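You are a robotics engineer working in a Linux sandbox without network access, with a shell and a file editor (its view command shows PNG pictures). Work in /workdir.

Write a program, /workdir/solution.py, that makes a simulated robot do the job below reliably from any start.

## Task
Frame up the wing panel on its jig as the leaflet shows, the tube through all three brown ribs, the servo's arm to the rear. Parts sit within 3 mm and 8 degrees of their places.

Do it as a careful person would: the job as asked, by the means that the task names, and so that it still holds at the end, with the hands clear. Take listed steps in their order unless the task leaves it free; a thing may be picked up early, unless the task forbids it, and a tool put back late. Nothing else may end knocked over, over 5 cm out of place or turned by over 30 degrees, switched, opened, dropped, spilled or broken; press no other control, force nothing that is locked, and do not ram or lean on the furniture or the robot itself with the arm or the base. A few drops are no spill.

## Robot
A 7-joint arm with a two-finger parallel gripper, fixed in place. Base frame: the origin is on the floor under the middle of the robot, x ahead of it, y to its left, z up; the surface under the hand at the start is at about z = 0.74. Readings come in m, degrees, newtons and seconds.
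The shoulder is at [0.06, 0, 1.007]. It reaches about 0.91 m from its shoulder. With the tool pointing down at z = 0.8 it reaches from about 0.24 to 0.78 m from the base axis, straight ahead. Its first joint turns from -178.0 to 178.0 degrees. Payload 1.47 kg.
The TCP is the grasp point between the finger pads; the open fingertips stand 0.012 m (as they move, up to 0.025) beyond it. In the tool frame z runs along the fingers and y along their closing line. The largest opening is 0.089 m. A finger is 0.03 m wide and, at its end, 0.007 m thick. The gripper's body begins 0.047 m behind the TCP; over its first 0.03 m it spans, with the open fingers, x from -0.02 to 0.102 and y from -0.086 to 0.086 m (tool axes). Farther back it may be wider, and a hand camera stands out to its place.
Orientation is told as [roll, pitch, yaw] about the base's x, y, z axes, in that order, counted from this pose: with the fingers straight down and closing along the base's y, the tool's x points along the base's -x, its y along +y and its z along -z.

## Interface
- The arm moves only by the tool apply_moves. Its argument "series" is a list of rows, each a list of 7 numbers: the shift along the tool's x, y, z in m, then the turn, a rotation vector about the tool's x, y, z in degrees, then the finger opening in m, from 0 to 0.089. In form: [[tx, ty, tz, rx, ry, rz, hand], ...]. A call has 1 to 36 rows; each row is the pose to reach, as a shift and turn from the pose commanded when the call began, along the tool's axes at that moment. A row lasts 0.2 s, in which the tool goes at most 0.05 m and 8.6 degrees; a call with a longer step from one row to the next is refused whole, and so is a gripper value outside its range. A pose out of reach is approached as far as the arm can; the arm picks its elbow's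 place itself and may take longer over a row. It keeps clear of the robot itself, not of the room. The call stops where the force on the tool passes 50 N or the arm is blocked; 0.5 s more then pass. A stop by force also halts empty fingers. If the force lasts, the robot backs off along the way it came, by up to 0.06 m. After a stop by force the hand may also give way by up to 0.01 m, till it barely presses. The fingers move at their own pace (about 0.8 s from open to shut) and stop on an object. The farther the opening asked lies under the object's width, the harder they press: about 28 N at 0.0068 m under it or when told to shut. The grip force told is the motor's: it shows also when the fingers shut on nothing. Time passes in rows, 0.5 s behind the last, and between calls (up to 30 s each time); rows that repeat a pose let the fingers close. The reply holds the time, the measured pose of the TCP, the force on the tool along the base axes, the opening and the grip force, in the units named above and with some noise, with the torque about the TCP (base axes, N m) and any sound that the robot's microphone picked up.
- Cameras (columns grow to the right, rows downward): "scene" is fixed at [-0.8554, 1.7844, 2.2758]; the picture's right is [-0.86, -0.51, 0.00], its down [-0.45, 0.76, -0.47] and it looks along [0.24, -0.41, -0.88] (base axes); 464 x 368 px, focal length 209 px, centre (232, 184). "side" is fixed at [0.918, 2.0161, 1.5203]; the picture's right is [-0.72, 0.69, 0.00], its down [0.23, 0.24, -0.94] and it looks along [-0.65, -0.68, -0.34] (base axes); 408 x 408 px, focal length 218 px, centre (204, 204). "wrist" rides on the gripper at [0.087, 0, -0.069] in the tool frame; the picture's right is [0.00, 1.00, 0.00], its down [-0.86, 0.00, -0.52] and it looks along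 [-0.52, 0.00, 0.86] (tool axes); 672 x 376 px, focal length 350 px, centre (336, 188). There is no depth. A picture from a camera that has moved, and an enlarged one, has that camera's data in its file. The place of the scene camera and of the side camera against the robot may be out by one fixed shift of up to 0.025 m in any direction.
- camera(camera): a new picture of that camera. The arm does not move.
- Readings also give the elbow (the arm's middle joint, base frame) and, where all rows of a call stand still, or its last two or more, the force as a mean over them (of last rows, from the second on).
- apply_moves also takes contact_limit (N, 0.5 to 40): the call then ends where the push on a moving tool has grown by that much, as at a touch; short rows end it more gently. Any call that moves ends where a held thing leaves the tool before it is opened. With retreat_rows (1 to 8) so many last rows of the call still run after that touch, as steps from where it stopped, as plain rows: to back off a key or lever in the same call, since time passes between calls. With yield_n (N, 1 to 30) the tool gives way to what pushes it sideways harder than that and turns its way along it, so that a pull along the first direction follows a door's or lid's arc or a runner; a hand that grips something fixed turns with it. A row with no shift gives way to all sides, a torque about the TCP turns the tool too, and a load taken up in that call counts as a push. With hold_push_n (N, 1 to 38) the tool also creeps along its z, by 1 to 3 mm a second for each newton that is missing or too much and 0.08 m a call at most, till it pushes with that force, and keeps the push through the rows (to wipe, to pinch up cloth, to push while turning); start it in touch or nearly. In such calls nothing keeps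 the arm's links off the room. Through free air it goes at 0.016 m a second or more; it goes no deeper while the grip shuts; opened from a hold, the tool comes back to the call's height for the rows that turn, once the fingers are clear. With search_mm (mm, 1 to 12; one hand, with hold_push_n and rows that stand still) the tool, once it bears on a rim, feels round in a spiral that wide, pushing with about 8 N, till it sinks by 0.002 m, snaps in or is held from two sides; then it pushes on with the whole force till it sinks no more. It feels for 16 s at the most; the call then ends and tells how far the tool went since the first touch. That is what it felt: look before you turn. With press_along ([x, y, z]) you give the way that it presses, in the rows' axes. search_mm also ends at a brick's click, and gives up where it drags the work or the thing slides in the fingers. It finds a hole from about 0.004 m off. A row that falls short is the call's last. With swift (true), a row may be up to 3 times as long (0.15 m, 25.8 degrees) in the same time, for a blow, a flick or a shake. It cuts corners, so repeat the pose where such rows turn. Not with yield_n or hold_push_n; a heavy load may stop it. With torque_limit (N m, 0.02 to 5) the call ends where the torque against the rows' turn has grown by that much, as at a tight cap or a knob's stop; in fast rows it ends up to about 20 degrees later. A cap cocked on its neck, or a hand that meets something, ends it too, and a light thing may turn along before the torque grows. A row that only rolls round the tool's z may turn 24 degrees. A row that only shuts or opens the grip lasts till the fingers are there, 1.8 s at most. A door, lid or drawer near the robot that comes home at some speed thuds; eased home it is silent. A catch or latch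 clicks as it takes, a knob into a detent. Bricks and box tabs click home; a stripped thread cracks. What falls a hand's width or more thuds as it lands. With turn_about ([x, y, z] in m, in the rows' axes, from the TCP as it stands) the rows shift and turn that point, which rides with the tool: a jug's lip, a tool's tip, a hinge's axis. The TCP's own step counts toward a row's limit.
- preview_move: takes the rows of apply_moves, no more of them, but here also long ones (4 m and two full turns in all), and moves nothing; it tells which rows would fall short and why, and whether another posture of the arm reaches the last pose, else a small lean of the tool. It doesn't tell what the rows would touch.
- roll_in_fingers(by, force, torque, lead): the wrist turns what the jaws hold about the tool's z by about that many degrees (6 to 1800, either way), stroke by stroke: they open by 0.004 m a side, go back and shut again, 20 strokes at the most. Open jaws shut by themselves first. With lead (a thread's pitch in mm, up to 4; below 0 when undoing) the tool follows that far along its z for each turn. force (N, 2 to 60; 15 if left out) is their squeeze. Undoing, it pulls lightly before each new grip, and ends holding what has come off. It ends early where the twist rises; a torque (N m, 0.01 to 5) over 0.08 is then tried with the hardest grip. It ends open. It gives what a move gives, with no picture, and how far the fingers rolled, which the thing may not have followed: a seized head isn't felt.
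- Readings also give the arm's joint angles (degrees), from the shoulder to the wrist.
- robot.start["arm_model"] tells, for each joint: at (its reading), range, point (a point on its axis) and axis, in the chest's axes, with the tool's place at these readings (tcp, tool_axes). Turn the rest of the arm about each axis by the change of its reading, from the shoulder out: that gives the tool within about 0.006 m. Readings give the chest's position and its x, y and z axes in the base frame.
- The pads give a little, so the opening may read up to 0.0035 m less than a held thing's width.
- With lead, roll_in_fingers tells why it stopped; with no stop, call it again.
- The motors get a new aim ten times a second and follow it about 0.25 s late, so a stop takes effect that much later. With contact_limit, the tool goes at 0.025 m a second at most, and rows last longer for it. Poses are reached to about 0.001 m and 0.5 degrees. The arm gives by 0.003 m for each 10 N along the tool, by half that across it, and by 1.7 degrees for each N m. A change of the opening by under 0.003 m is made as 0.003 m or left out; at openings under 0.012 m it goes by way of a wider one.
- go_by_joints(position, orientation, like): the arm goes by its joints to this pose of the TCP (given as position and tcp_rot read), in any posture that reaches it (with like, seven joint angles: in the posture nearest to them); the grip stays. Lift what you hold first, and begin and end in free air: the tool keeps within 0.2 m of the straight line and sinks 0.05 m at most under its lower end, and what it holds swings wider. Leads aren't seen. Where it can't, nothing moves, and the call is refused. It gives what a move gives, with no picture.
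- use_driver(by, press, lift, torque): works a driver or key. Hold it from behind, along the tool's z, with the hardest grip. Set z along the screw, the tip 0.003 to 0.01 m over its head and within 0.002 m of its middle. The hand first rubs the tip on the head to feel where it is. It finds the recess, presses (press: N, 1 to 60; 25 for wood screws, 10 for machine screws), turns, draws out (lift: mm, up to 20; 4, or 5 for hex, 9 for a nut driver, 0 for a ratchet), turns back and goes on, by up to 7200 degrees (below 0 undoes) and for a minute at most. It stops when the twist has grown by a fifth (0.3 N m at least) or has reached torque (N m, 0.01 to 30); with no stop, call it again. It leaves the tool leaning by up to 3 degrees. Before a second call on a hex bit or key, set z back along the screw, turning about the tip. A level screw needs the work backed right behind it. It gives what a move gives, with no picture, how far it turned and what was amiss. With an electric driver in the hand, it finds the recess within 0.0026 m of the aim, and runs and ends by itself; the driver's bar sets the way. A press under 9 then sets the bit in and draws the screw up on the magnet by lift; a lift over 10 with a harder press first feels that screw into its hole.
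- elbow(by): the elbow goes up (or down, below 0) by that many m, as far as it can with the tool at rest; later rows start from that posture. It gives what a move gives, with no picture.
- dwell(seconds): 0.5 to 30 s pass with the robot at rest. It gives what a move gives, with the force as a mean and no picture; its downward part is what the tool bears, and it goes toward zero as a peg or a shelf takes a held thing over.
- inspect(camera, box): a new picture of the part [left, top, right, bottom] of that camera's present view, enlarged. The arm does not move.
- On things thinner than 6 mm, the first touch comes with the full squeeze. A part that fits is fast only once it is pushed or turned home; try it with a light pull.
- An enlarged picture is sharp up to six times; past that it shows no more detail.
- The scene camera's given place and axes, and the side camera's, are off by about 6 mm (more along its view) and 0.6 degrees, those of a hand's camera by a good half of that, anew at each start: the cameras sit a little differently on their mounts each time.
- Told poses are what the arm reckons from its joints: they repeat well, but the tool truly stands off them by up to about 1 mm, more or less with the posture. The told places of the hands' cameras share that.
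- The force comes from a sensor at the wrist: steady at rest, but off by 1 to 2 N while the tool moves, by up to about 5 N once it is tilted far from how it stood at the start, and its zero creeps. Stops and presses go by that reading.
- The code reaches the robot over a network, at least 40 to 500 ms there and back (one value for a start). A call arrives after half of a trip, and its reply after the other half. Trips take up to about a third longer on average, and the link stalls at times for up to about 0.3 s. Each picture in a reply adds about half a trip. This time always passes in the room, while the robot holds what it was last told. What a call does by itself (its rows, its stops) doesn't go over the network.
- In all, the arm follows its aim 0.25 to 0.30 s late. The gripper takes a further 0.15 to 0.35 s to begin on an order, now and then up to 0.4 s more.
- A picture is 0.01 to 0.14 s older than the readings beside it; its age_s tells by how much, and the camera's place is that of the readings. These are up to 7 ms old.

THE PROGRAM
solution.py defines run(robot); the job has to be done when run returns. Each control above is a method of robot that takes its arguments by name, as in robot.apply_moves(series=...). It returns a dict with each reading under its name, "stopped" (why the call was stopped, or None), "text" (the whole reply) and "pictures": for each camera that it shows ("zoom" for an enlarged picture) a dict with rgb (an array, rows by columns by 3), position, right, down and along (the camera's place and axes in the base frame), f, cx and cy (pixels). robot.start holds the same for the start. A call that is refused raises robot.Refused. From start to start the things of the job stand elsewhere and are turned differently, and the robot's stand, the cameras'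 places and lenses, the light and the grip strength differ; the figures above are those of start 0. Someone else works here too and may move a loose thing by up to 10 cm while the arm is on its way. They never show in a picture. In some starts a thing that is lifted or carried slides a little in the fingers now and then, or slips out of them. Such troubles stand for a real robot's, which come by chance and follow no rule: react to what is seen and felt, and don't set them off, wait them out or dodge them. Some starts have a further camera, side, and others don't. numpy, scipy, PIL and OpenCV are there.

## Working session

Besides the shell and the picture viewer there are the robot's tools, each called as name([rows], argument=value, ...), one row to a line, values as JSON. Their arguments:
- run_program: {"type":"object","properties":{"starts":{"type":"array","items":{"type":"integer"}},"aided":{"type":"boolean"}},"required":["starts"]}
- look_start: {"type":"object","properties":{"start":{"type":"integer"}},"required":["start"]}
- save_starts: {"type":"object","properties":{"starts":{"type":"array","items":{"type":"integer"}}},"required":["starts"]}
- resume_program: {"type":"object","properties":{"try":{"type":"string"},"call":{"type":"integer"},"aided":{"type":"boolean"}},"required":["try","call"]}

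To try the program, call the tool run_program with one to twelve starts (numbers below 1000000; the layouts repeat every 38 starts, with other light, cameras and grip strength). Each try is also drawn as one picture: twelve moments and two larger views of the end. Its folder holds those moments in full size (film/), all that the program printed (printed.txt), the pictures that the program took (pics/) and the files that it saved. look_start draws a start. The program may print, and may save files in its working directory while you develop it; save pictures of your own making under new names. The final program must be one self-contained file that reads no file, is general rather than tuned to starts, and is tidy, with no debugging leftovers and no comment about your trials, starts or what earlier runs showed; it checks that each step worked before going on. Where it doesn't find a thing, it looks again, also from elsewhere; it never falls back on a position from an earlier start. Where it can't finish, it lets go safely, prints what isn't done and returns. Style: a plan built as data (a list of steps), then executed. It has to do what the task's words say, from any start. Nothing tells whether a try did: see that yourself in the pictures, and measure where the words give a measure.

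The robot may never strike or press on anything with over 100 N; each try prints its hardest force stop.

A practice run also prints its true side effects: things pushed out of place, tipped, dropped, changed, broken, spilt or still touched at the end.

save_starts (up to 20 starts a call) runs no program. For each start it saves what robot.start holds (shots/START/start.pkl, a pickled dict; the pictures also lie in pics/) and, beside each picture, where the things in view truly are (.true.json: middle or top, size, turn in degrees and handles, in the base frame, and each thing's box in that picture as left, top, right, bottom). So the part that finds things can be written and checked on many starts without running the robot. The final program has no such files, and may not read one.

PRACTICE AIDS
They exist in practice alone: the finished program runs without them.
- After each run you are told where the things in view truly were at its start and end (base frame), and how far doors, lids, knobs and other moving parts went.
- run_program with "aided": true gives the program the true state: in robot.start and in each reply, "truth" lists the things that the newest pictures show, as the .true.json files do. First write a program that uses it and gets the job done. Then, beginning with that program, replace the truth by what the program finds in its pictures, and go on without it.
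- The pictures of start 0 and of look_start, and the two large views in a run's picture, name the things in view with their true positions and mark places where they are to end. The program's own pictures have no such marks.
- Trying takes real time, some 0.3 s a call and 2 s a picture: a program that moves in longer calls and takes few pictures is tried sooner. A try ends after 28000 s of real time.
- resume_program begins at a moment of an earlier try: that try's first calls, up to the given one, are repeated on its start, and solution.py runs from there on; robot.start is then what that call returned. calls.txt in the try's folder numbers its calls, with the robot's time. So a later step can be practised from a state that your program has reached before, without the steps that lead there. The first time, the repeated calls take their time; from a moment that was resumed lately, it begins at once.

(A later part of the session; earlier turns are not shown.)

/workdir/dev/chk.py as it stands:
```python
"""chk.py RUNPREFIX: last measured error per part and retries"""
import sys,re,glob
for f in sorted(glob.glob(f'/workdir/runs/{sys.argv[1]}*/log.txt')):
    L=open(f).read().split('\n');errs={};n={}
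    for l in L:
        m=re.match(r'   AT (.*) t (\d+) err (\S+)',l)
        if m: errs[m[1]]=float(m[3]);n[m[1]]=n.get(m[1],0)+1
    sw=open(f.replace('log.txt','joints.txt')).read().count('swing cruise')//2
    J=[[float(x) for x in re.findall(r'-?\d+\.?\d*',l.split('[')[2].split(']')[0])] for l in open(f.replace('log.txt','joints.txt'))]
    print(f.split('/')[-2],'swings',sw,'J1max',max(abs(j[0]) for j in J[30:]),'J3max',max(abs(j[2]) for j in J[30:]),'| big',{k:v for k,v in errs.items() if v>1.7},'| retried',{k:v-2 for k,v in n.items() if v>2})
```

run_program(starts=[365,366,367,368,369,370,371,372,373,374,375,376])

```text
start 365: the program ran to its end; ended at 1127 s after 832 calls; force stops 0; side effects: none; picture: runs/046_start365/film.png
truly, at the start (base frame, m): tall slotted spar middle [0.65, -0.316, 0.757], turned 0.0 degrees; low slotted spar middle [0.65, -0.35, 0.755], turned 0.0 degrees; root rib middle [0.561, 0.248, 0.761], turned -90.0 degrees; root rib middle [0.726, 0.211, 0.761], turned -90.0 degrees; root rib middle [0.561, 0.137, 0.761], turned -90.0 degrees; wing rib middle [0.561, 0.285, 0.761], turned -90.0 degrees; wing rib middle [0.561, 0.211, 0.761], turned -90.0 degrees; wing rib middle [0.561, 0.174, 0.761], turned -90.0 degrees; wing rib middle [0.726, 0.285, 0.761], turned -90.0 degrees; wing rib middle [0.726, 0.248, 0.761], turned -90.0 degrees; wing rib middle [0.726, 0.174, 0.761], turned -90.0 degrees; carbon joiner tube middle [0.52, 0.02, 0.761], turned -90.0 degrees; servo mount middle [0.478, -0.127, 0.759], turned -80.0 degrees; wing servo middle [0.534, -0.228, 0.764], turned 135.0 degrees; carbon top spar middle [0.65, -0.384, 0.762], turned 0.0 degrees; leading edge strip middle [0.65,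 -0.418, 0.766], turned 0.0 degrees
truly, at the end (base frame, m): tall slotted spar middle [0.634, -0.09, 0.769], turned -90.0 degrees; low slotted spar middle [0.704, -0.09, 0.767], turned -90.0 degrees; root rib middle [0.667, 0.07, 0.773], turned -90.0 degrees; root rib middle [0.667, 0.03, 0.773], turned -90.0 degrees; root rib middle [0.667, -0.01, 0.773], turned -90.0 degrees; wing rib middle [0.666, -0.05, 0.773], turned -90.0 degrees; wing rib middle [0.666, -0.17, 0.773], turned -90.0 degrees; wing rib middle [0.665, -0.21, 0.773], turned -90.0 degrees; wing rib middle [0.666, -0.09, 0.773], turned -90.0 degrees; wing rib middle [0.666, -0.13, 0.773], turned -90.0 degrees; wing rib middle [0.665, -0.25, 0.773], turned -90.0 degrees; carbon joiner tube middle [0.657, 0.05, 0.772], turned -90.0 degrees; servo mount middle [0.667, -0.149, 0.771], turned -90.0 degrees; wing servo middle [0.669, -0.149, 0.779], turned -90.0 degrees; carbon top spar middle [0.634, -0.09, 0.783], turned -90.0 degrees; leading edge strip middle [0.598, -0.089, 0.768], turned -90.0 degrees
The wing panel is framed up.

start 366: the program ran to its end; ended at 1463 s after 836 calls; force stops 0; side effects: none; picture: runs/046_start366/film.png
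truly, at the start (base frame, m): tall slotted spar middle [0.65, -0.266, 0.757], turned 0.0 degrees; low slotted spar middle [0.65, -0.3, 0.755], turned 0.0 degrees; root rib middle [0.561, 0.298, 0.761], turned -90.0 degrees; root rib middle [0.726, 0.261, 0.761], turned -90.0 degrees; root rib middle [0.561, 0.187, 0.761], turned -90.0 degrees; wing rib middle [0.561, 0.335, 0.761], turned -90.0 degrees; wing rib middle [0.561, 0.261, 0.761], turned -90.0 degrees; wing rib middle [0.561, 0.224, 0.761], turned -90.0 degrees; wing rib middle [0.726, 0.335, 0.761], turned -90.0 degrees; wing rib middle [0.726, 0.298, 0.761], turned -90.0 degrees; wing rib middle [0.726, 0.224, 0.761], turned -90.0 degrees; carbon joiner tube middle [0.52, 0.07, 0.761], turned -90.0 degrees; servo mount middle [0.48, -0.052, 0.759], turned -121.0 degrees; wing servo middle [0.479, -0.177, 0.764], turned -141.0 degrees; carbon top spar middle [0.65, -0.334, 0.762], turned 0.0 degrees; leading edge strip middle [0.65, -0.368, 0.766], turned 0.0 degrees
truly, at the end (base frame, m): tall slotted spar middle [0.634, -0.039, 0.769], turned -90.0 degrees; low slotted spar middle [0.704, -0.039, 0.767], turned -90.0 degrees; root rib middle [0.665, 0.121, 0.773], turned -90.0 degrees; root rib middle [0.665, 0.08, 0.773], turned -90.0 degrees; root rib middle [0.665, 0.041, 0.773], turned -90.0 degrees; wing rib middle [0.665, 0.001, 0.773], turned -90.0 degrees; wing rib middle [0.666, -0.12, 0.773], turned -90.0 degrees; wing rib middle [0.666, -0.16, 0.773], turned -90.0 degrees; wing rib middle [0.666, -0.04, 0.773], turned -90.0 degrees; wing rib middle [0.666, -0.079, 0.773], turned -90.0 degrees; wing rib middle [0.666, -0.2, 0.773], turned -90.0 degrees; carbon joiner tube middle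 [0.656, 0.1, 0.772], turned -90.0 degrees; servo mount middle [0.67, -0.098, 0.771], turned -90.0 degrees; wing servo middle [0.672, -0.099, 0.779], turned -90.0 degrees; carbon top spar middle [0.633, -0.04, 0.783], turned -90.0 degrees; leading edge strip middle [0.598, -0.04, 0.768], turned -90.0 degrees
truly, parts that move: teal mailer front wall turns from 90 (shut) to 0 (open) degrees: 0 at the start, 0 to 0 on the way, 0 at the end
pale rib at -120 mm: it is not between the fingers
The wing panel is framed up.

start 367: the program ran to its end; ended at 1014 s after 740 calls; force stops 0; side effects: none; picture: runs/046_start367/film.png
truly, at the start (base frame, m): tall slotted spar middle [0.55, -0.266, 0.757], turned 0.0 degrees; low slotted spar middle [0.55, -0.3, 0.755], turned 0.0 degrees; root rib middle [0.626, 0.261, 0.761], turned -90.0 degrees; root rib middle [0.461, 0.187, 0.761], turned -90.0 degrees; wing rib middle [0.626, 0.335, 0.761], turned -90.0 degrees; wing rib middle [0.626, 0.298, 0.761], turned -90.0 degrees; wing rib middle [0.626, 0.224, 0.761], turned -90.0 degrees; carbon joiner tube middle [0.42, 0.07, 0.761], turned -90.0 degrees; servo mount middle [0.373, 0.094, 0.759], turned 21.0 degrees; wing servo middle [0.425, -0.193, 0.764], turned -117.0 degrees; carbon top spar middle [0.55, -0.334, 0.762], turned 0.0 degrees; leading edge strip middle [0.55, -0.368, 0.766], turned 0.0 degrees; trailing edge strip middle [0.55, -0.414, 0.763], turned 0.0 degrees; wing jig middle [0.57, -0.04, 0.759], turned -90.0 degrees; green kit board middle [0.55, -0.04, 0.751], turned -90.0 degrees
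truly, at the end (base frame, m): tall slotted spar middle [0.533, -0.04, 0.769], turned -90.0 degrees; low slotted spar middle [0.603, -0.04, 0.767], turned -90.0 degrees; root rib middle [0.565, 0.12, 0.773], turned -90.0 degrees; root rib middle [0.565, 0.08, 0.773], turned -90.0 degrees; root rib middle [0.565, 0.04, 0.773], turned -90.0 degrees; wing rib middle [0.565, 0.0, 0.773], turned -90.0 degrees; wing rib middle [0.565, -0.12, 0.773], turned -90.0 degrees; wing rib middle [0.565, -0.16, 0.773], turned -90.0 degrees; wing rib middle [0.565, -0.04, 0.773], turned -90.0 degrees; wing rib middle [0.565, -0.08, 0.773], turned -89.0 degrees; wing rib middle [0.565, -0.2, 0.773], turned -90.0 degrees; carbon joiner tube middle [0.554, 0.1, 0.772], turned -90.0 degrees; servo mount middle [0.567, -0.1, 0.771], turned -91.0 degrees; wing servo middle [0.57, -0.1, 0.779], turned -91.0 degrees; carbon top spar middle [0.532, -0.04, 0.783], turned -90.0 degrees; leading edge strip middle [0.497, -0.04, 0.768], turned -90.0 degrees
The wing panel is framed up.

start 368: the program ran to its end; ended at 1104 s after 805 calls; force stops 0; side effects: none; picture: runs/046_start368/film.png
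truly, at the start (base frame, m): tall slotted spar middle [0.55, -0.266, 0.757], turned 0.0 degrees; low slotted spar middle [0.55, -0.3, 0.755], turned 0.0 degrees; root rib middle [0.461, 0.298, 0.761], turned -90.0 degrees; root rib middle [0.626, 0.261, 0.761], turned -90.0 degrees; root rib middle [0.461, 0.187, 0.761], turned -90.0 degrees; wing rib middle [0.461, 0.335, 0.761], turned -90.0 degrees; wing rib middle [0.461, 0.261, 0.761], turned -90.0 degrees; wing rib middle [0.461, 0.224, 0.761], turned -90.0 degrees; wing rib middle [0.626, 0.335, 0.761], turned -90.0 degrees; wing rib middle [0.626, 0.298, 0.761], turned -90.0 degrees; wing rib middle [0.626, 0.224, 0.761], turned -90.0 degrees; carbon joiner tube middle [0.42, 0.07, 0.761], turned -90.0 degrees; servo mount middle [0.408, -0.214, 0.759], turned -82.0 degrees; wing servo middle [0.419, -0.061, 0.764], turned -112.0 degrees; carbon top spar middle [0.55, -0.334, 0.762], turned 0.0 degrees; leading edge strip middle [0.55, -0.368, 0.766], turned 0.0 degrees
truly, at the end (base frame, m): tall slotted spar middle [0.533, -0.041, 0.769], turned -90.0 degrees; low slotted spar middle [0.603, -0.041, 0.767], turned -90.0 degrees; root rib middle [0.565, 0.119, 0.773], turned -90.0 degrees; root rib middle [0.565, 0.079, 0.773], turned -90.0 degrees; root rib middle [0.565, 0.039, 0.773], turned -90.0 degrees; wing rib middle [0.565, -0.001, 0.773], turned -90.0 degrees; wing rib middle [0.565, -0.121, 0.773], turned -90.0 degrees; wing rib middle [0.565, -0.16, 0.773], turned -90.0 degrees; wing rib middle [0.565, -0.041, 0.773], turned -90.0 degrees; wing rib middle [0.565, -0.081, 0.773], turned -90.0 degrees; wing rib middle [0.565, -0.201, 0.773], turned -90.0 degrees; carbon joiner tube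 middle [0.554, 0.1, 0.772], turned -90.0 degrees; servo mount middle [0.567, -0.1, 0.771], turned -90.0 degrees; wing servo middle [0.57, -0.1, 0.779], turned -90.0 degrees; carbon top spar middle [0.533, -0.042, 0.783], turned -90.0 degrees; leading edge strip middle [0.497, -0.04, 0.768], turned -90.0 degrees
The wing panel is framed up.

start 369: the program ran to its end; ended at 1453 s after 963 calls; force stops 0; side effects: none; picture: runs/046_start369/film.png
truly, at the start (base frame, m): tall slotted spar middle [0.55, -0.316, 0.757], turned 0.0 degrees; low slotted spar middle [0.55, -0.35, 0.755], turned 0.0 degrees; root rib middle [0.461, 0.248, 0.761], turned -90.0 degrees; root rib middle [0.626, 0.211, 0.761], turned -90.0 degrees; root rib middle [0.461, 0.137, 0.761], turned -90.0 degrees; wing rib middle [0.461, 0.285, 0.761], turned -90.0 degrees; wing rib middle [0.461, 0.211, 0.761], turned -90.0 degrees; wing rib middle [0.461, 0.174, 0.761], turned -90.0 degrees; wing rib middle [0.626, 0.285, 0.761], turned -90.0 degrees; wing rib middle [0.626, 0.248, 0.761], turned -90.0 degrees; wing rib middle [0.626, 0.174, 0.761], turned -90.0 degrees; carbon joiner tube middle [0.42, 0.02, 0.761], turned -90.0 degrees; servo mount middle [0.406, -0.162, 0.759], turned -5.0 degrees; leading edge strip middle [0.55, -0.418, 0.766], turned 0.0 degrees; trailing edge strip middle [0.55, -0.464, 0.763], turned 0.0 degrees; green kit board middle [0.55, -0.09, 0.751], turned -90.0 degrees
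truly, at the end (base frame, m): tall slotted spar middle [0.533, -0.091, 0.769], turned -90.0 degrees; low slotted spar middle [0.603, -0.091, 0.767], turned -90.0 degrees; root rib middle [0.565, 0.069, 0.773], turned -90.0 degrees; root rib middle [0.565, 0.029, 0.773], turned -90.0 degrees; root rib middle [0.565, -0.011, 0.773], turned -90.0 degrees; wing rib middle [0.565, -0.051, 0.773], turned -90.0 degrees; wing rib middle [0.565, -0.171, 0.773], turned -90.0 degrees; wing rib middle [0.565, -0.211, 0.773], turned -90.0 degrees; wing rib middle [0.565, -0.091, 0.773], turned -90.0 degrees; wing rib middle [0.565, -0.131, 0.773], turned -90.0 degrees; wing rib middle [0.565, -0.251, 0.773], turned -90.0 degrees; carbon joiner tube middle [0.555, 0.05, 0.772], turned -90.0 degrees; servo mount middle [0.568, -0.152, 0.771], turned -90.0 degrees; wing servo middle [0.571, -0.152, 0.779], turned -90.0 degrees; carbon top spar middle [0.532, -0.091, 0.783], turned -90.0 degrees; leading edge strip middle [0.497, -0.091, 0.768], turned -90.0 degrees
tube: it does not go through the ribs
The wing panel is framed up.

start 370: the program ran to its end; ended at 1103 s after 743 calls; force stops 0; side effects: none; picture: runs/046_start370/film.png
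truly, at the start (base frame, m): tall slotted spar middle [0.55, -0.316, 0.757], turned 0.0 degrees; low slotted spar middle [0.55, -0.35, 0.755], turned 0.0 degrees; root rib middle [0.461, 0.248, 0.761], turned -90.0 degrees; root rib middle [0.626, 0.211, 0.761], turned -90.0 degrees; root rib middle [0.461, 0.137, 0.761], turned -90.0 degrees; wing rib middle [0.461, 0.285, 0.761], turned -90.0 degrees; wing rib middle [0.461, 0.211, 0.761], turned -90.0 degrees; wing rib middle [0.461, 0.174, 0.761], turned -90.0 degrees; wing rib middle [0.626, 0.285, 0.761], turned -90.0 degrees; wing rib middle [0.626, 0.248, 0.761], turned -90.0 degrees; wing rib middle [0.626, 0.174, 0.761], turned -90.0 degrees; carbon joiner tube middle [0.42, 0.02, 0.761], turned -90.0 degrees; servo mount middle [0.398, -0.242, 0.759], turned -153.0 degrees; wing servo middle [0.343, 0.056, 0.746], turned -48.0 degrees; carbon top spar middle [0.55, -0.384, 0.762], turned 0.0 degrees; leading edge strip middle [0.55, -0.418, 0.766], turned 0.0 degrees
truly, at the end (base frame, m): tall slotted spar middle [0.534, -0.09, 0.769], turned -90.0 degrees; low slotted spar middle [0.604, -0.089, 0.767], turned -90.0 degrees; root rib middle [0.461, 0.137, 0.761], turned -90.0 degrees; wing rib middle [0.553, -0.05, 0.781], turned -90.0 degrees; wing rib middle [0.567, -0.169, 0.773], turned -90.0 degrees; wing rib middle [0.567, -0.209, 0.773], turned -90.0 degrees; wing rib middle [0.566, -0.089, 0.773], turned -90.0 degrees; wing rib middle [0.566, -0.129, 0.773], turned -90.0 degrees; wing rib middle [0.567, -0.249, 0.773], turned -90.0 degrees; carbon joiner tube middle [0.42, 0.02, 0.761], turned -90.0 degrees; wing servo middle [0.343, 0.056, 0.746], turned -48.0 degrees; carbon top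 spar middle [0.55, -0.384, 0.762], turned 0.0 degrees; leading edge strip middle [0.55, -0.418, 0.766], turned 0.0 degrees; trailing edge strip middle [0.55, -0.464, 0.763], turned 0.0 degrees; wing jig middle [0.57, -0.089, 0.759], turned -90.0 degrees; green kit board middle [0.55, -0.09, 0.751], turned -90.0 degrees
truly, parts that move: teal mailer front wall turns from 90 (shut) to 0 (open) degrees: 0 at the start, 0 to 0 on the way, 0 at the end
pale rib at 40 mm: it is not between the fingers
pale rib at 40 mm: it does not go into its place
Could not put in the pale rib at 40 mm: it does not sit in its place.
Not done: put in the pale rib at 40 mm; put in the brown rib at 80 mm; put in the brown rib at 120 mm; put in the brown rib at 160 mm; put in the tube; put in the servo mount; put in the servo; put in the trailing edge; put in the leading edge; put in the top spar; clear the hand

start 371: the program ran to its end; ended at 1357 s after 875 calls; force stops 0; side effects: none; picture: runs/046_start371/film.png
truly, at the start (base frame, m): tall slotted spar middle [0.65, -0.366, 0.757], turned 0.0 degrees; low slotted spar middle [0.65, -0.4, 0.755], turned 0.0 degrees; root rib middle [0.561, 0.198, 0.761], turned -90.0 degrees; root rib middle [0.726, 0.161, 0.761], turned -90.0 degrees; root rib middle [0.561, 0.087, 0.761], turned -90.0 degrees; wing rib middle [0.561, 0.235, 0.761], turned -90.0 degrees; wing rib middle [0.561, 0.161, 0.761], turned -90.0 degrees; wing rib middle [0.561, 0.124, 0.761], turned -90.0 degrees; wing rib middle [0.726, 0.235, 0.761], turned -90.0 degrees; wing rib middle [0.726, 0.198, 0.761], turned -90.0 degrees; wing rib middle [0.726, 0.124, 0.761], turned -90.0 degrees; carbon joiner tube middle [0.52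, -0.03, 0.761], turned -90.0 degrees; servo mount middle [0.515, -0.179, 0.759], turned 0.0 degrees; wing servo middle [0.482, -0.333, 0.764], turned 130.0 degrees; carbon top spar middle [0.65, -0.434, 0.762], turned 0.0 degrees; leading edge strip middle [0.65, -0.468, 0.766], turned 0.0 degrees
truly, at the end (base frame, m): tall slotted spar middle [0.633, -0.139, 0.769], turned -90.0 degrees; low slotted spar middle [0.703, -0.14, 0.767], turned -90.0 degrees; root rib middle [0.665, 0.021, 0.773], turned -90.0 degrees; root rib middle [0.665, -0.019, 0.773], turned -90.0 degrees; root rib middle [0.665, -0.059, 0.773], turned -90.0 degrees; wing rib middle [0.665, -0.099, 0.773], turned -90.0 degrees; wing rib middle [0.665, -0.219, 0.774], turned -90.0 degrees; wing rib middle [0.665, -0.259, 0.773], turned -90.0 degrees; wing rib middle [0.665, -0.139, 0.773], turned -90.0 degrees; wing rib middle [0.665, -0.18, 0.773], turned -90.0 degrees; wing rib middle [0.665, -0.299, 0.773], turned -90.0 degrees; carbon joiner tube middle [0.655, 0.001, 0.772], turned -90.0 degrees; servo mount middle [0.67, -0.2, 0.771], turned -89.0 degrees; wing servo middle [0.672, -0.2, 0.779], turned -89.0 degrees; carbon top spar middle [0.633, -0.139, 0.783], turned -90.0 degrees; leading edge strip middle [0.597, -0.14, 0.768], turned -90.0 degrees
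brown rib at 160 mm: it is not between the fingers
brown rib at 160 mm: it is not between the fingers
The wing panel is framed up.

start 372: the program ran to its end; ended at 1099 s after 796 calls; force stops 0; side effects: none; picture: runs/046_start372/film.png
truly, at the start (base frame, m): tall slotted spar middle [0.5, -0.266, 0.757], turned 0.0 degrees; low slotted spar middle [0.5, -0.3, 0.755], turned 0.0 degrees; root rib middle [0.411, 0.298, 0.761], turned -90.0 degrees; root rib middle [0.576, 0.261, 0.761], turned -90.0 degrees; root rib middle [0.411, 0.187, 0.761], turned -90.0 degrees; wing rib middle [0.411, 0.335, 0.761], turned -90.0 degrees; wing rib middle [0.411, 0.261, 0.761], turned -90.0 degrees; wing rib middle [0.411, 0.224, 0.761], turned -90.0 degrees; wing rib middle [0.576, 0.335, 0.761], turned -90.0 degrees; wing rib middle [0.576, 0.298, 0.761], turned -90.0 degrees; wing rib middle [0.576, 0.224, 0.761], turned -90.0 degrees; carbon joiner tube middle [0.37, 0.07, 0.761], turned -90.0 degrees; servo mount middle [0.362, -0.053, 0.759], turned -147.0 degrees; wing servo middle [0.34, -0.197, 0.764], turned -136.0 degrees; carbon top spar middle [0.5, -0.334, 0.762], turned 0.0 degrees; leading edge strip middle [0.5, -0.368, 0.766], turned 0.0 degrees
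truly, at the end (base frame, m): tall slotted spar middle [0.484, -0.041, 0.769], turned -90.0 degrees; low slotted spar middle [0.554, -0.041, 0.767], turned -90.0 degrees; root rib middle [0.516, 0.119, 0.773], turned -90.0 degrees; root rib middle [0.516, 0.079, 0.773], turned -90.0 degrees; root rib middle [0.516, 0.039, 0.773], turned -90.0 degrees; wing rib middle [0.516, -0.001, 0.773], turned -90.0 degrees; wing rib middle [0.516, -0.121, 0.773], turned -90.0 degrees; wing rib middle [0.516, -0.161, 0.773], turned -90.0 degrees; wing rib middle [0.516, -0.041, 0.773], turned -90.0 degrees; wing rib middle [0.516, -0.081, 0.773], turned -90.0 degrees; wing rib middle [0.516, -0.201, 0.773], turned -90.0 degrees; carbon joiner tube middle [0.506, 0.1, 0.772], turned -90.0 degrees; servo mount middle [0.52, -0.101, 0.771], turned -90.0 degrees; wing servo middle [0.523, -0.101, 0.779], turned -90.0 degrees; carbon top spar middle [0.484, -0.041, 0.783], turned -90.0 degrees; leading edge strip middle [0.448, -0.04, 0.768], turned -90.0 degrees
The wing panel is framed up.

start 373: the program ran to its end; ended at 1137 s after 814 calls; force stops 0; side effects: none; picture: runs/046_start373/film.png
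truly, at the start (base frame, m): tall slotted spar middle [0.6, -0.316, 0.757], turned 0.0 degrees; low slotted spar middle [0.6, -0.35, 0.755], turned 0.0 degrees; root rib middle [0.511, 0.248, 0.761], turned -90.0 degrees; root rib middle [0.676, 0.211, 0.761], turned -90.0 degrees; root rib middle [0.511, 0.137, 0.761], turned -90.0 degrees; wing rib middle [0.511, 0.285, 0.761], turned -90.0 degrees; wing rib middle [0.511, 0.211, 0.761], turned -90.0 degrees; wing rib middle [0.511, 0.174, 0.761], turned -90.0 degrees; wing rib middle [0.676, 0.285, 0.761], turned -90.0 degrees; wing rib middle [0.676, 0.248, 0.761], turned -90.0 degrees; wing rib middle [0.676, 0.174, 0.761], turned -90.0 degrees; carbon joiner tube middle [0.47, 0.02, 0.761], turned -90.0 degrees; servo mount middle [0.42, -0.018, 0.759], turned -157.0 degrees; wing servo middle [0.455, -0.191, 0.764], turned -135.0 degrees; carbon top spar middle [0.6, -0.384, 0.762], turned 0.0 degrees; leading edge strip middle [0.6, -0.418, 0.766], turned 0.0 degrees
truly, at the end (base frame, m): tall slotted spar middle [0.585, -0.091, 0.769], turned -90.0 degrees; low slotted spar middle [0.655, -0.09, 0.767], turned -90.0 degrees; root rib middle [0.617, 0.07, 0.773], turned -90.0 degrees; root rib middle [0.617, 0.03, 0.773], turned -90.0 degrees; root rib middle [0.617, -0.01, 0.773], turned -90.0 degrees; wing rib middle [0.617, -0.05, 0.773], turned -90.0 degrees; wing rib middle [0.617, -0.171, 0.773], turned -90.0 degrees; wing rib middle [0.617, -0.211, 0.773], turned -90.0 degrees; wing rib middle [0.617, -0.09, 0.773], turned -90.0 degrees; wing rib middle [0.617, -0.13, 0.773], turned -90.0 degrees; wing rib middle [0.617, -0.25, 0.773], turned -90.0 degrees; carbon joiner tube middle [0.607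, 0.05, 0.772], turned -90.0 degrees; servo mount middle [0.62, -0.15, 0.771], turned -90.0 degrees; wing servo middle [0.623, -0.15, 0.779], turned -90.0 degrees; carbon top spar middle [0.585, -0.089, 0.783], turned -90.0 degrees; leading edge strip middle [0.549, -0.09, 0.768], turned -90.0 degrees
pale rib at -80 mm: it is not between the fingers
The wing panel is framed up.

start 374: the program ran to its end; ended at 1073 s after 802 calls; force stops 0; side effects: none; picture: runs/046_start374/film.png
truly, at the start (base frame, m): tall slotted spar middle [0.65, -0.366, 0.757], turned 0.0 degrees; low slotted spar middle [0.65, -0.4, 0.755], turned 0.0 degrees; root rib middle [0.726, 0.161, 0.761], turned -90.0 degrees; root rib middle [0.561, 0.087, 0.761], turned -90.0 degrees; wing rib middle [0.561, 0.235, 0.761], turned -90.0 degrees; wing rib middle [0.561, 0.161, 0.761], turned -90.0 degrees; wing rib middle [0.561, 0.124, 0.761], turned -90.0 degrees; wing rib middle [0.726, 0.235, 0.761], turned -90.0 degrees; wing rib middle [0.726, 0.198, 0.761], turned -90.0 degrees; wing rib middle [0.726, 0.124, 0.761], turned -90.0 degrees; carbon joiner tube middle [0.52, -0.03, 0.761], turned -90.0 degrees; servo mount middle [0.513, -0.143, 0.759], turned 91.0 degrees; wing servo middle [0.484, -0.331, 0.764], turned -147.0 degrees; carbon top spar middle [0.65, -0.434, 0.762], turned 0.0 degrees; leading edge strip middle [0.65, -0.468, 0.766], turned 0.0 degrees; trailing edge strip middle [0.65, -0.514, 0.763], turned 0.0 degrees
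truly, at the end (base frame, m): tall slotted spar middle [0.633, -0.139, 0.769], turned -90.0 degrees; low slotted spar middle [0.703, -0.14, 0.767], turned -90.0 degrees; root rib middle [0.665, 0.021, 0.773], turned -90.0 degrees; root rib middle [0.665, -0.02, 0.773], turned -90.0 degrees; root rib middle [0.665, -0.059, 0.773], turned -90.0 degrees; wing rib middle [0.665, -0.1, 0.773], turned -90.0 degrees; wing rib middle [0.665, -0.219, 0.773], turned -90.0 degrees; wing rib middle [0.665, -0.259, 0.773], turned -90.0 degrees; wing rib middle [0.665, -0.139, 0.773], turned -90.0 degrees; wing rib middle [0.665, -0.179, 0.773], turned -90.0 degrees; wing rib middle [0.665, -0.299, 0.773], turned -90.0 degrees; carbon joiner tube middle [0.654, 0.0, 0.772], turned -90.0 degrees; servo mount middle [0.666, -0.198, 0.771], turned -90.0 degrees; wing servo middle [0.668, -0.198, 0.779], turned -90.0 degrees; carbon top spar middle [0.633, -0.139, 0.783], turned -90.0 degrees; leading edge strip middle [0.597, -0.139, 0.768], turned -90.0 degrees
The wing panel is framed up.

start 375: the program ran to its end; ended at 1142 s after 856 calls; force stops 0; side effects: none; picture: runs/046_start375/film.png
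truly, at the start (base frame, m): tall slotted spar middle [0.55, -0.266, 0.757], turned 0.0 degrees; low slotted spar middle [0.55, -0.3, 0.755], turned 0.0 degrees; root rib middle [0.461, 0.298, 0.761], turned -90.0 degrees; root rib middle [0.626, 0.261, 0.761], turned -90.0 degrees; root rib middle [0.461, 0.187, 0.761], turned -90.0 degrees; wing rib middle [0.461, 0.335, 0.761], turned -90.0 degrees; wing rib middle [0.461, 0.261, 0.761], turned -90.0 degrees; wing rib middle [0.461, 0.224, 0.761], turned -90.0 degrees; wing rib middle [0.626, 0.335, 0.761], turned -90.0 degrees; wing rib middle [0.626, 0.298, 0.761], turned -90.0 degrees; wing rib middle [0.626, 0.224, 0.761], turned -90.0 degrees; carbon joiner tube middle [0.42, 0.07, 0.761], turned -90.0 degrees; servo mount middle [0.38, -0.127, 0.759], turned 127.0 degrees; wing servo middle [0.369, -0.211, 0.764], turned 50.0 degrees; carbon top spar middle [0.55, -0.334, 0.762], turned 0.0 degrees; leading edge strip middle [0.55, -0.368, 0.766], turned 0.0 degrees
truly, at the end (base frame, m): tall slotted spar middle [0.534, -0.04, 0.769], turned -90.0 degrees; low slotted spar middle [0.604, -0.04, 0.767], turned -90.0 degrees; root rib middle [0.565, 0.12, 0.773], turned -90.0 degrees; root rib middle [0.565, 0.08, 0.773], turned -90.0 degrees; root rib middle [0.566, 0.04, 0.773], turned -90.0 degrees; wing rib middle [0.566, 0.0, 0.773], turned -90.0 degrees; wing rib middle [0.566, -0.12, 0.773], turned -90.0 degrees; wing rib middle [0.566, -0.16, 0.773], turned -90.0 degrees; wing rib middle [0.566, -0.04, 0.773], turned -90.0 degrees; wing rib middle [0.566, -0.08, 0.773], turned -90.0 degrees; wing rib middle [0.566, -0.2, 0.773], turned -90.0 degrees; carbon joiner tube middle [0.555, 0.099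, 0.772], turned -90.0 degrees; servo mount middle [0.567, -0.101, 0.771], turned -90.0 degrees; wing servo middle [0.57, -0.101, 0.779], turned -90.0 degrees; carbon top spar middle [0.534, -0.04, 0.783], turned -90.0 degrees; leading edge strip middle [0.498, -0.041, 0.768], turned -90.0 degrees
The wing panel is framed up.

start 376: the program ran to its end; ended at 1008 s after 751 calls; force stops 0; side effects: none; picture: runs/046_start376/film.png
truly, at the start (base frame, m): tall slotted spar middle [0.6, -0.316, 0.757], turned 0.0 degrees; root rib middle [0.511, 0.248, 0.761], turned -90.0 degrees; root rib middle [0.676, 0.211, 0.761], turned -90.0 degrees; root rib middle [0.511, 0.137, 0.761], turned -90.0 degrees; wing rib middle [0.511, 0.285, 0.761], turned -90.0 degrees; wing rib middle [0.511, 0.211, 0.761], turned -90.0 degrees; wing rib middle [0.511, 0.174, 0.761], turned -90.0 degrees; wing rib middle [0.676, 0.285, 0.761], turned -90.0 degrees; wing rib middle [0.676, 0.248, 0.761], turned -90.0 degrees; wing rib middle [0.676, 0.174, 0.761], turned -90.0 degrees; carbon joiner tube middle [0.47, 0.02, 0.761], turned -90.0 degrees; carbon top spar middle [0.6, -0.384, 0.762], turned 0.0 degrees; leading edge strip middle [0.6, -0.418, 0.766], turned 0.0 degrees; trailing edge strip middle [0.6, -0.464, 0.763], turned 0.0 degrees; sunscreen middle [0.465, 0.535, 0.781], turned -100.0 degrees; stopwatch middle [0.464, 0.616, 0.748], turned -75.0 degrees
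truly, at the end (base frame, m): tall slotted spar middle [0.583, -0.09, 0.769], turned -90.0 degrees; low slotted spar middle [0.653, -0.09, 0.767], turned -90.0 degrees; root rib middle [0.615, 0.07, 0.773], turned -90.0 degrees; root rib middle [0.615, 0.03, 0.773], turned -90.0 degrees; root rib middle [0.615, -0.01, 0.773], turned -90.0 degrees; wing rib middle [0.615, -0.05, 0.773], turned -90.0 degrees; wing rib middle [0.615, -0.17, 0.773], turned -90.0 degrees; wing rib middle [0.615, -0.21, 0.773], turned -90.0 degrees; wing rib middle [0.615, -0.09, 0.773], turned -90.0 degrees; wing rib middle [0.615, -0.13, 0.773], turned -90.0 degrees; wing rib middle [0.615, -0.25, 0.773], turned -90.0 degrees; carbon joiner tube middle [0.604, 0.049, 0.772], turned -90.0 degrees; servo mount middle [0.617, -0.151, 0.771], turned -90.0 degrees; wing servo middle [0.619, -0.151, 0.779], turned -90.0 degrees; carbon top spar middle [0.583, -0.09, 0.783], turned -90.0 degrees; leading edge strip middle [0.547, -0.09, 0.768], turned -90.0 degrees
truly, parts that move: teal mailer front wall turns from 90 (shut) to 0 (open) degrees: 0 at the start, 0 to 0 on the way, 0 at the end
The wing panel is framed up.
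```

```bash
cd /workdir/runs; python3 ../dev/chk.py 046; awk '/DONE pale rib at 0 mm/{f=1} f' 046_start370/log.txt | cut -c1-140 | awk '/^    part/{n++; if(n%4) next} {print}' | head -150
```

```text
046_start365 swings 1 J1max 50.0 J3max 60.0 | big {'servo mount': 1.8} | retried {'top spar': 1}
046_start366 swings 1 J1max 60.0 J3max 55.0 | big {'servo': 1.8} | retried {'pale rib at -120 mm': 1, 'top spar': 1}
046_start367 swings 1 J1max 61.0 J3max 54.0 | big {'servo mount': 1.9, 'servo': 1.8} | retried {}
046_start368 swings 2 J1max 59.0 J3max 64.0 | big {'servo mount': 2.2, 'top spar': 1.8} | retried {'servo': 1}
046_start369 swings 1 J1max 65.0 J3max 30.0 | big {'servo mount': 2.1} | retried {'brown rib at 80 mm': 1, 'tube': 2, 'servo': 1}
046_start370 swings 1 J1max 48.0 J3max 41.0 | big {'pale rib at 40 mm': 27.0} | retried {'pale rib at 40 mm': 7}
046_start371 swings 0 J1max 51.0 J3max 51.0 | big {} | retried {'brown rib at 160 mm': 2, 'servo': 1, 'top spar': 1}
046_start372 swings 3 J1max 61.0 J3max 56.0 | big {'servo': 1.9} | retried {'top spar': 1}
046_start373 swings 1 J1max 74.0 J3max 54.0 | big {'servo mount': 2.5} | retried {'pale rib at -80 mm': 1, 'servo': 1}
046_start374 swings 1 J1max 57.0 J3max 56.0 | big {'servo': 1.8} | retried {'top spar': 1}
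046_start375 swings 2 J1max 68.0 J3max 58.0 | big {} | retried {'servo': 1, 'top spar': 1}
046_start376 swings 1 J1max 87.0 J3max 54.0 | big {} | retried {}
DONE pale rib at 0 mm t 508 real 1194
   fit[measure] n64 0.93 155 [ 0.08  0.03 -0.1  -0.03 -0.26 -0.02] 
   AT pale rib at 40 mm t 513 err 351.3 [-108.92  375.03  -12.1    -0.03   -0.26   -0.02] 
   GRASP [-8.  0.  8.] yaw 0 (0, 14)
   fit[take] n65 0.93 89 [-0.41 -0.13 -0.01  0.02 -0.01 -0.16] 
    tips c [-117.23  374.84    1.67] F [ 0.3 -0.5  0. ] w 14.7 
    tips c [-117.24  374.93   -4.83] F [ 0.4 -0.1  0. ] w 14.7 
pale rib at 40 mm: it is not between the fingers
   fit[measure] n67 0.00 0 [ 0. -0.  0. -0.  0. -0.] 
   fit[search] 0.54 192 [-126.12  375.27   -9.33    0.88   -3.07   -0.  ]
   fit[search] 0.55 195 [-128.02  374.25  -10.37   -3.7    -3.37    0.27]
   fit[search] 0.54 195 [-127.09  375.26   -9.35    0.85   -3.59   -0.02]
   fit[search] 0.69 243 [-96.99 375.3  -12.94   1.     1.9    0.12]
   fit[search] 0.44 83 [-101.25  374.6   -18.83   -0.29    0.97    0.25]
   fit[search] 0.46 91 [-99.89 375.48 -19.86   2.19  -1.61   0.07]
   fit[search] 0.59 224 [-116.03  375.25  -10.69    0.71   -1.9     0.01]
   fit[search] 0.61 224 [ -87.62  374.99    8.93 -178.98    6.87    0.14]
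   fit[measure] n73 0.67 95 [-1.8  -0.19 -0.46 -1.07 -0.22 -0.12] 
   AT pale rib at 40 mm t 552 err 348.4 [-98.81 375.12 -13.34  -0.08   1.68   0.  ] 
   GRASP [-8.  0.  8.] yaw 0 (0, 14)
   fit[take] n74 0.79 55 [-0.54  0.1   0.    0.02  0.   -0.2 ] 
    tips c [-106.39  375.08    0.61] F [0.  0.2 0.3] w 14.7 
    tips c [-106.96  375.96   -4.79] F [0.1 0.5 2.3] w 14.7 
   fit[sight] n75 0.76 38 [ 0.    0.6  -0.   -0.    0.    0.07] 
   jig[sight] 0.97 274 [-0.28 -0.37  0.03  0.04 -0.07  0.  ]
    part   [-3.93 39.59 15.19] F [-0.02 -0.07  0.12] w 3.2 
    part   [-4.21 39.68  7.48] F [ 0.05 -0.49  0.31] w 3.2 
   SINK 6.7
   fit[measure] n77 0.73 107 [ 0.65  0.24  5.99 -0.24  3.2   0.08] 
   AT pale rib at 40 mm t 599 err 6.1 [-3.31 40.3   5.95 -0.25  3.17  0.07] [ 0.69  0.3   5.95 -0.25  3.17  0.08]
   GRASP [3. 0. 8.] yaw 0 (0, 14)
   fit[take] n78 0.74 69 [ 0.43 -0.14  0.   -0.01  0.   -0.03] 
    tips c [ 0.28 39.86 18.97] F [-0.1 -0.2 -0.1] w 14.7 
    tips c [ 0.   39.75 12.67] F [0.  0.1 0.3] w 14.7 
    part c [-3.91 39.7   8.61] F [ 0.06  0.13 -0.01] w 2.8 
   SINK 7.3
    part   [-3.12 39.1   7.92] F [-0.63 -0.08  2.51] w 2.8 
    part   [-5.72 39.5   7.81] F [0.64 0.06 2.58] w 2.8 
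    part   [-3.42 40.14  7.72] F [-0.28 -3.41  1.32] w 3.2 
    part   [-4.12 39.95  7.52] F [ 0.15 -1.59  2.79] w 2.8 
    part   [-4.27 38.61  7.32] F [-0.13  2.23  3.3 ] w 2.8 
    part   [-3.29 37.66  7.54] F [-1.98  2.94  2.72] w 2.8 
    part   [-1.47 37.8   7.82] F [1.1  0.29 2.36] w 2.8 
    part   [-2.47 39.05  7.82] F [ 1.38 -2.19  2.25] w 2.8 
    part   [-6.61 39.25  7.5 ] F [ 2.44 -1.89  3.29] w 2.8 
    part   [-6.13 40.25  7.62] F [-0.78 -4.89  2.31] w 3.2 
    part   [-3.32 40.05  7.62] F [-0.8  -2.18  0.45] w 2.8 
    part   [-3.52 38.61  7.32] F [1.21 3.93 2.74] w 2.8 
   RUB caught
   fit[measure] n80 0.74 107 [ 0.14  0.18  5.63 -1.1   3.42 -0.14] 
   AT pale rib at 40 mm t 693 err 6.0 [-3.34 39.38  5.82 -0.93  3.4  -0.21] [ 0.66 -0.62  5.82 -0.92  3.4  -0.19]
   GRASP [3. 0. 8.] yaw 0 (0, 14)
   fit[take] n81 0.71 68 [ 0.54 -0.21 -0.    0.01 -0.    0.25] 
    tips c [ 1.21 39.15 18.78] F [ 0.1 -0.3 -0.2] w 14.7 
    tips c [ 0.05 40.04 12.46] F [ 0.2 -0.4  0. ] w 14.7 
    part   [-3.18 39.83  7.57] F [-1.9  -2.16  2.71] w 2.8 
   SINK 6.9
    part   [-3.62 39.54  7.17] F [-0.26  0.34  2.72] w 2.8 
    part   [-2.77 39.93  7.06] F [ 0.85 -1.56  2.  ] w 2.8 
    part   [-4.57 39.69  7.06] F [ 1.03 -0.41  2.61] w 2.8 
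    part   [-3.89 40.08  6.98] F [-1.91 -3.57  2.71] w 3.2 
    part   [-2.87 38.94  6.97] F [0.13 0.4  2.43] w 2.8 
    part   [-3.08 38.64  7.18] F [-1.23  1.48  1.73] w 2.8 
    part   [-0.97 39.93  7.17] F [ 1.01 -1.36  2.66] w 2.8 
    part   [-6.01 40.03  7.05] F [ 1.27 -2.4   1.95] w 2.8 
    part   [-6.13 40.18  6.77] F [-1.19 -3.28  2.76] w 3.2 
    part   [-2.67 38.99  7.07] F [0.24 0.22 1.  ] w 2.8 
    part   [-3.77 37.65  6.87] F [1.32 4.3  2.1 ] w 3.2 
   RUB free
pale rib at 40 mm: it does not go into its place
   fit[measure] n83 0.70 100 [ 0.23  1.8  -0.74 -1.19  3.4   0.16] 
   AT pale rib at 40 mm t 779 err 6.4 [-3.24 39.84  6.22 -0.18  3.44  0.19] [ 0.76 -0.16  6.22 -0.18  3.44  0.19]
   GRASP [3. 0. 8.] yaw 0 (0, 14)
   fit[take] n84 0.78 73 [ 0.43  0.27 -0.    0.02 -0.    0.02] 
    tips c [ 1.04 40.01 18.67] F [ 0.  -0.1  0.3] w 14.7 
    tips c [ 0.46 39.61 13.37] F [ 0.  -0.1  0.1] w 14.7 
    part   [-4.11 38.97  8.08] F [ 0.41 -0.15  1.28] w 2.8 
   SINK 7.8
    part   [-6.11 38.97  7.88] F [1.26 0.26 2.44] w 2.8 
    part   [-4.02 40.41  7.79] F [-1.42 -3.64  2.08] w 3.2 
    part   [-4.07 38.87  7.89] F [0.41 1.5  2.88] w 2.8 
    part   [-3.08 38.22  7.7 ] F [-1.75  2.38  2.28] w 2.8 
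    part   [-1.17 38.41  7.8 ] F [0.67 0.   2.92] w 2.8 
    part   [-4.65 39.92  7.88] F [ 1.77 -2.13  2.05] w 2.8 
    part   [-7.67 39.71  7.68] F [ 0.83 -1.2   3.52] w 2.8 
    part   [-4.57 40.22  7.79] F [-0.59 -1.7   2.5 ] w 2.8 
    part   [-3.87 38.18  7.69] F [-0.16  3.7   2.79] w 3.2 
   RUB caught
   fit[measure] n86 0.62 90 [ 0.83  0.47  5.73 -0.28  3.78 -0.31] 
   AT pale rib at 40 mm t 858 err 6.0 [-3.32 39.77  5.84 -0.39  3.79 -0.09] [ 0.68 -0.23  5.84 -0.39  3.79 -0.08]
   GRASP [3. 0. 8.] yaw 0 (0, 14)
   fit[take] n87 0.81 75 [ 0.25 -0.09  0.    0.02  0.    0.07] 
    tips c [ 1.11 40.19 18.38] F [ 0.1  0.1 -0.2] w 14.7 
    tips c [ 0.71 39.81 13.49] F [-0.3  0.3  0.1] w 14.7 
    part   [-3.23 39.56  7.64] F [-0.32 -0.87  3.89] w 2.8 
   SINK 7.8
    part   [-4.07 39.36  7.73] F [1.3  0.12 2.47] w 2.8 
    part   [-4.   39.65  7.45] F [-2.55 -2.77  3.75] w 3.2 
    part   [-2.92 38.52  7.73] F [1.56 0.94 2.6 ] w 2.8 
    part   [-0.13 39.76  7.65] F [-0.77 -0.99  1.92] w 2.8 
    part   [-4.57 39.9   7.53] F [ 1.76 -1.37  2.9 ] w 2.8 
    part   [-4.54 40.    7.35] F [-1.85 -4.09  3.45] w 3.2 
    part   [-2.97 38.72  7.54] F [0.02 1.11 0.98] w 2.8 
   RUB caught
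   fit[measure] n89 0.65 94 [ 0.34  0.48  5.5  -0.9   3.95 -0.11] 
   AT pale rib at 40 mm t 925 err 5.5 [-3.47 39.54  5.39 -0.79  3.95 -0.23] [ 0.53 -0.46  5.39 -0.78  3.95 -0.2 ]
   GRASP [3. 0. 8.] yaw 0 (0, 14)
   fit[take] n90 0.71 66 [ 0.28 -0.23 -0.01  0.   -0.01  0.26] 
    tips c [ 1.77 40.36 18.09] F [ 0.  -0.2 -0.1] w 14.7 
    tips c [ 0.59 39.86 12.28] F [-0.2 -0.2 -0.2] w 14.7 
    part c [-4.62 40.17  7.11] F [ 0.12 -1.14 -0.15] w 3.2 
    part   [-4.47 40.03  7.01] F [ 0.08 -0.25  0.71] w 3.2 
   SINK 6.6
    part   [-6.07 39.63  7.01] F [1.03 0.28 2.76] w 3.2 
    part   [-4.78 40.32  6.72] F [-2.63 -3.85  3.75] w 2.8 
    part   [-4.06 39.47  7.2 ] F [0.15 0.43 1.96] w 3.2 
    part   [-3.58 39.13  6.83] F [-1.82  2.49  3.6 ] w 2.8 
    part   [-1.86 39.91  7.11] F [ 1.32 -1.29  2.23] w 3.2 
    part   [-6.36 39.92  6.8 ] F [ 1.74 -1.35  2.53] w 3.2 
    part   [-7.27 40.32  6.7 ] F [-0.28 -3.57  2.59] w 2.8 
    part   [-4.44 40.12  6.63] F [-1.81 -1.3   3.02] w 3.2 
    part   [-3.86 38.58  6.91] F [1.03 4.29 3.06] w 2.8 
   RUB caught
   fit[measure] n92 0.61 89 [ 0.49 -0.42  5.2  -1.31  4.01 -0.29] 
   AT pale rib at 40 mm t 1006 err 5.6 [-3.4  39.61  5.44 -0.69  4.31 -0.03] [ 0.6  -0.39  5.44 -0.69  4.31 -0.  ]
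   GRASP [3. 0. 8.] yaw 0 (0, 14)
   fit[take] n93 0.72 66 [ 0.14 -0.33 -0.   -0.   -0.    0.23] 
    tips c [ 0.67 40.05 18.4 ] F [ 0.4 -0.5  0.4] w 14.7 
    tips c [ 1.09 39.33 12.61] F [ 0.2 -0.1  0.3] w 14.7 
    part   [-4.3  39.3   7.69] F [ 0.37 -1.22  2.92] w 3.2 
   SINK 7.5
    part   [-3.24 39.15  7.88] F [1.18 0.25 2.52] w 3.2 
    part   [-4.39 39.75  7.59] F [-0.34 -3.08  2.85] w 2.8 
    part   [-3.94 40.    7.78] F [ 0.01 -1.01  1.01] w 3.2 
    part   [-3.41 38.87  7.5 ] F [-1.52  4.42  3.59] w 2.8 
    part   [-0.7  38.81  7.9 ] F [-0.71  2.3   1.84] w 2.8 
    part   [-4.44 39.05  7.78] F [1.53 1.19 2.65] w 3.2 
    part   [-5.95 39.7   7.69] F [-0.79 -1.59  3.46] w 3.2 
    part   [-3.99 39.9   7.79] F [-1.36 -1.54  1.9 ] w 3.2 
    part   [-3.94 38.91  7.88] F [0.51 2.62 0.9 ] w 2.8 
   RUB caught
   fit[measure] n95 0.51 75 [ 0.31  0.79  5.47 -0.79  4.8  -0.46] 
   fit[search] 0.43 167 [-30.33  40.19   9.28  -0.46  -1.02   0.42]
   fit[search] 0.42 162 [-28.65  40.31   9.02  -0.09  -0.65   0.46]
   fit[search] 0.41 162 [-31.35  40.21   9.34  -0.36  -1.26   0.44]
   fit[search] 0.46 175 [-28.04  40.23   8.92  -0.47  -0.62   0.36]
   fit[search] 0.45 174 [-28.16  40.27   8.93  -0.33  -0.63   0.38]
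   fit[search] 0.40 161 [-30.9   40.25   9.32  -0.2   -1.17   0.46]
   fit[search] 0.42 181 [-35.67  43.04   0.49  19.52  -5.21  -1.95]
   fit[search] 0.41 155 [ -5.22  36.21  17.23 -39.27   5.17   1.85]
```

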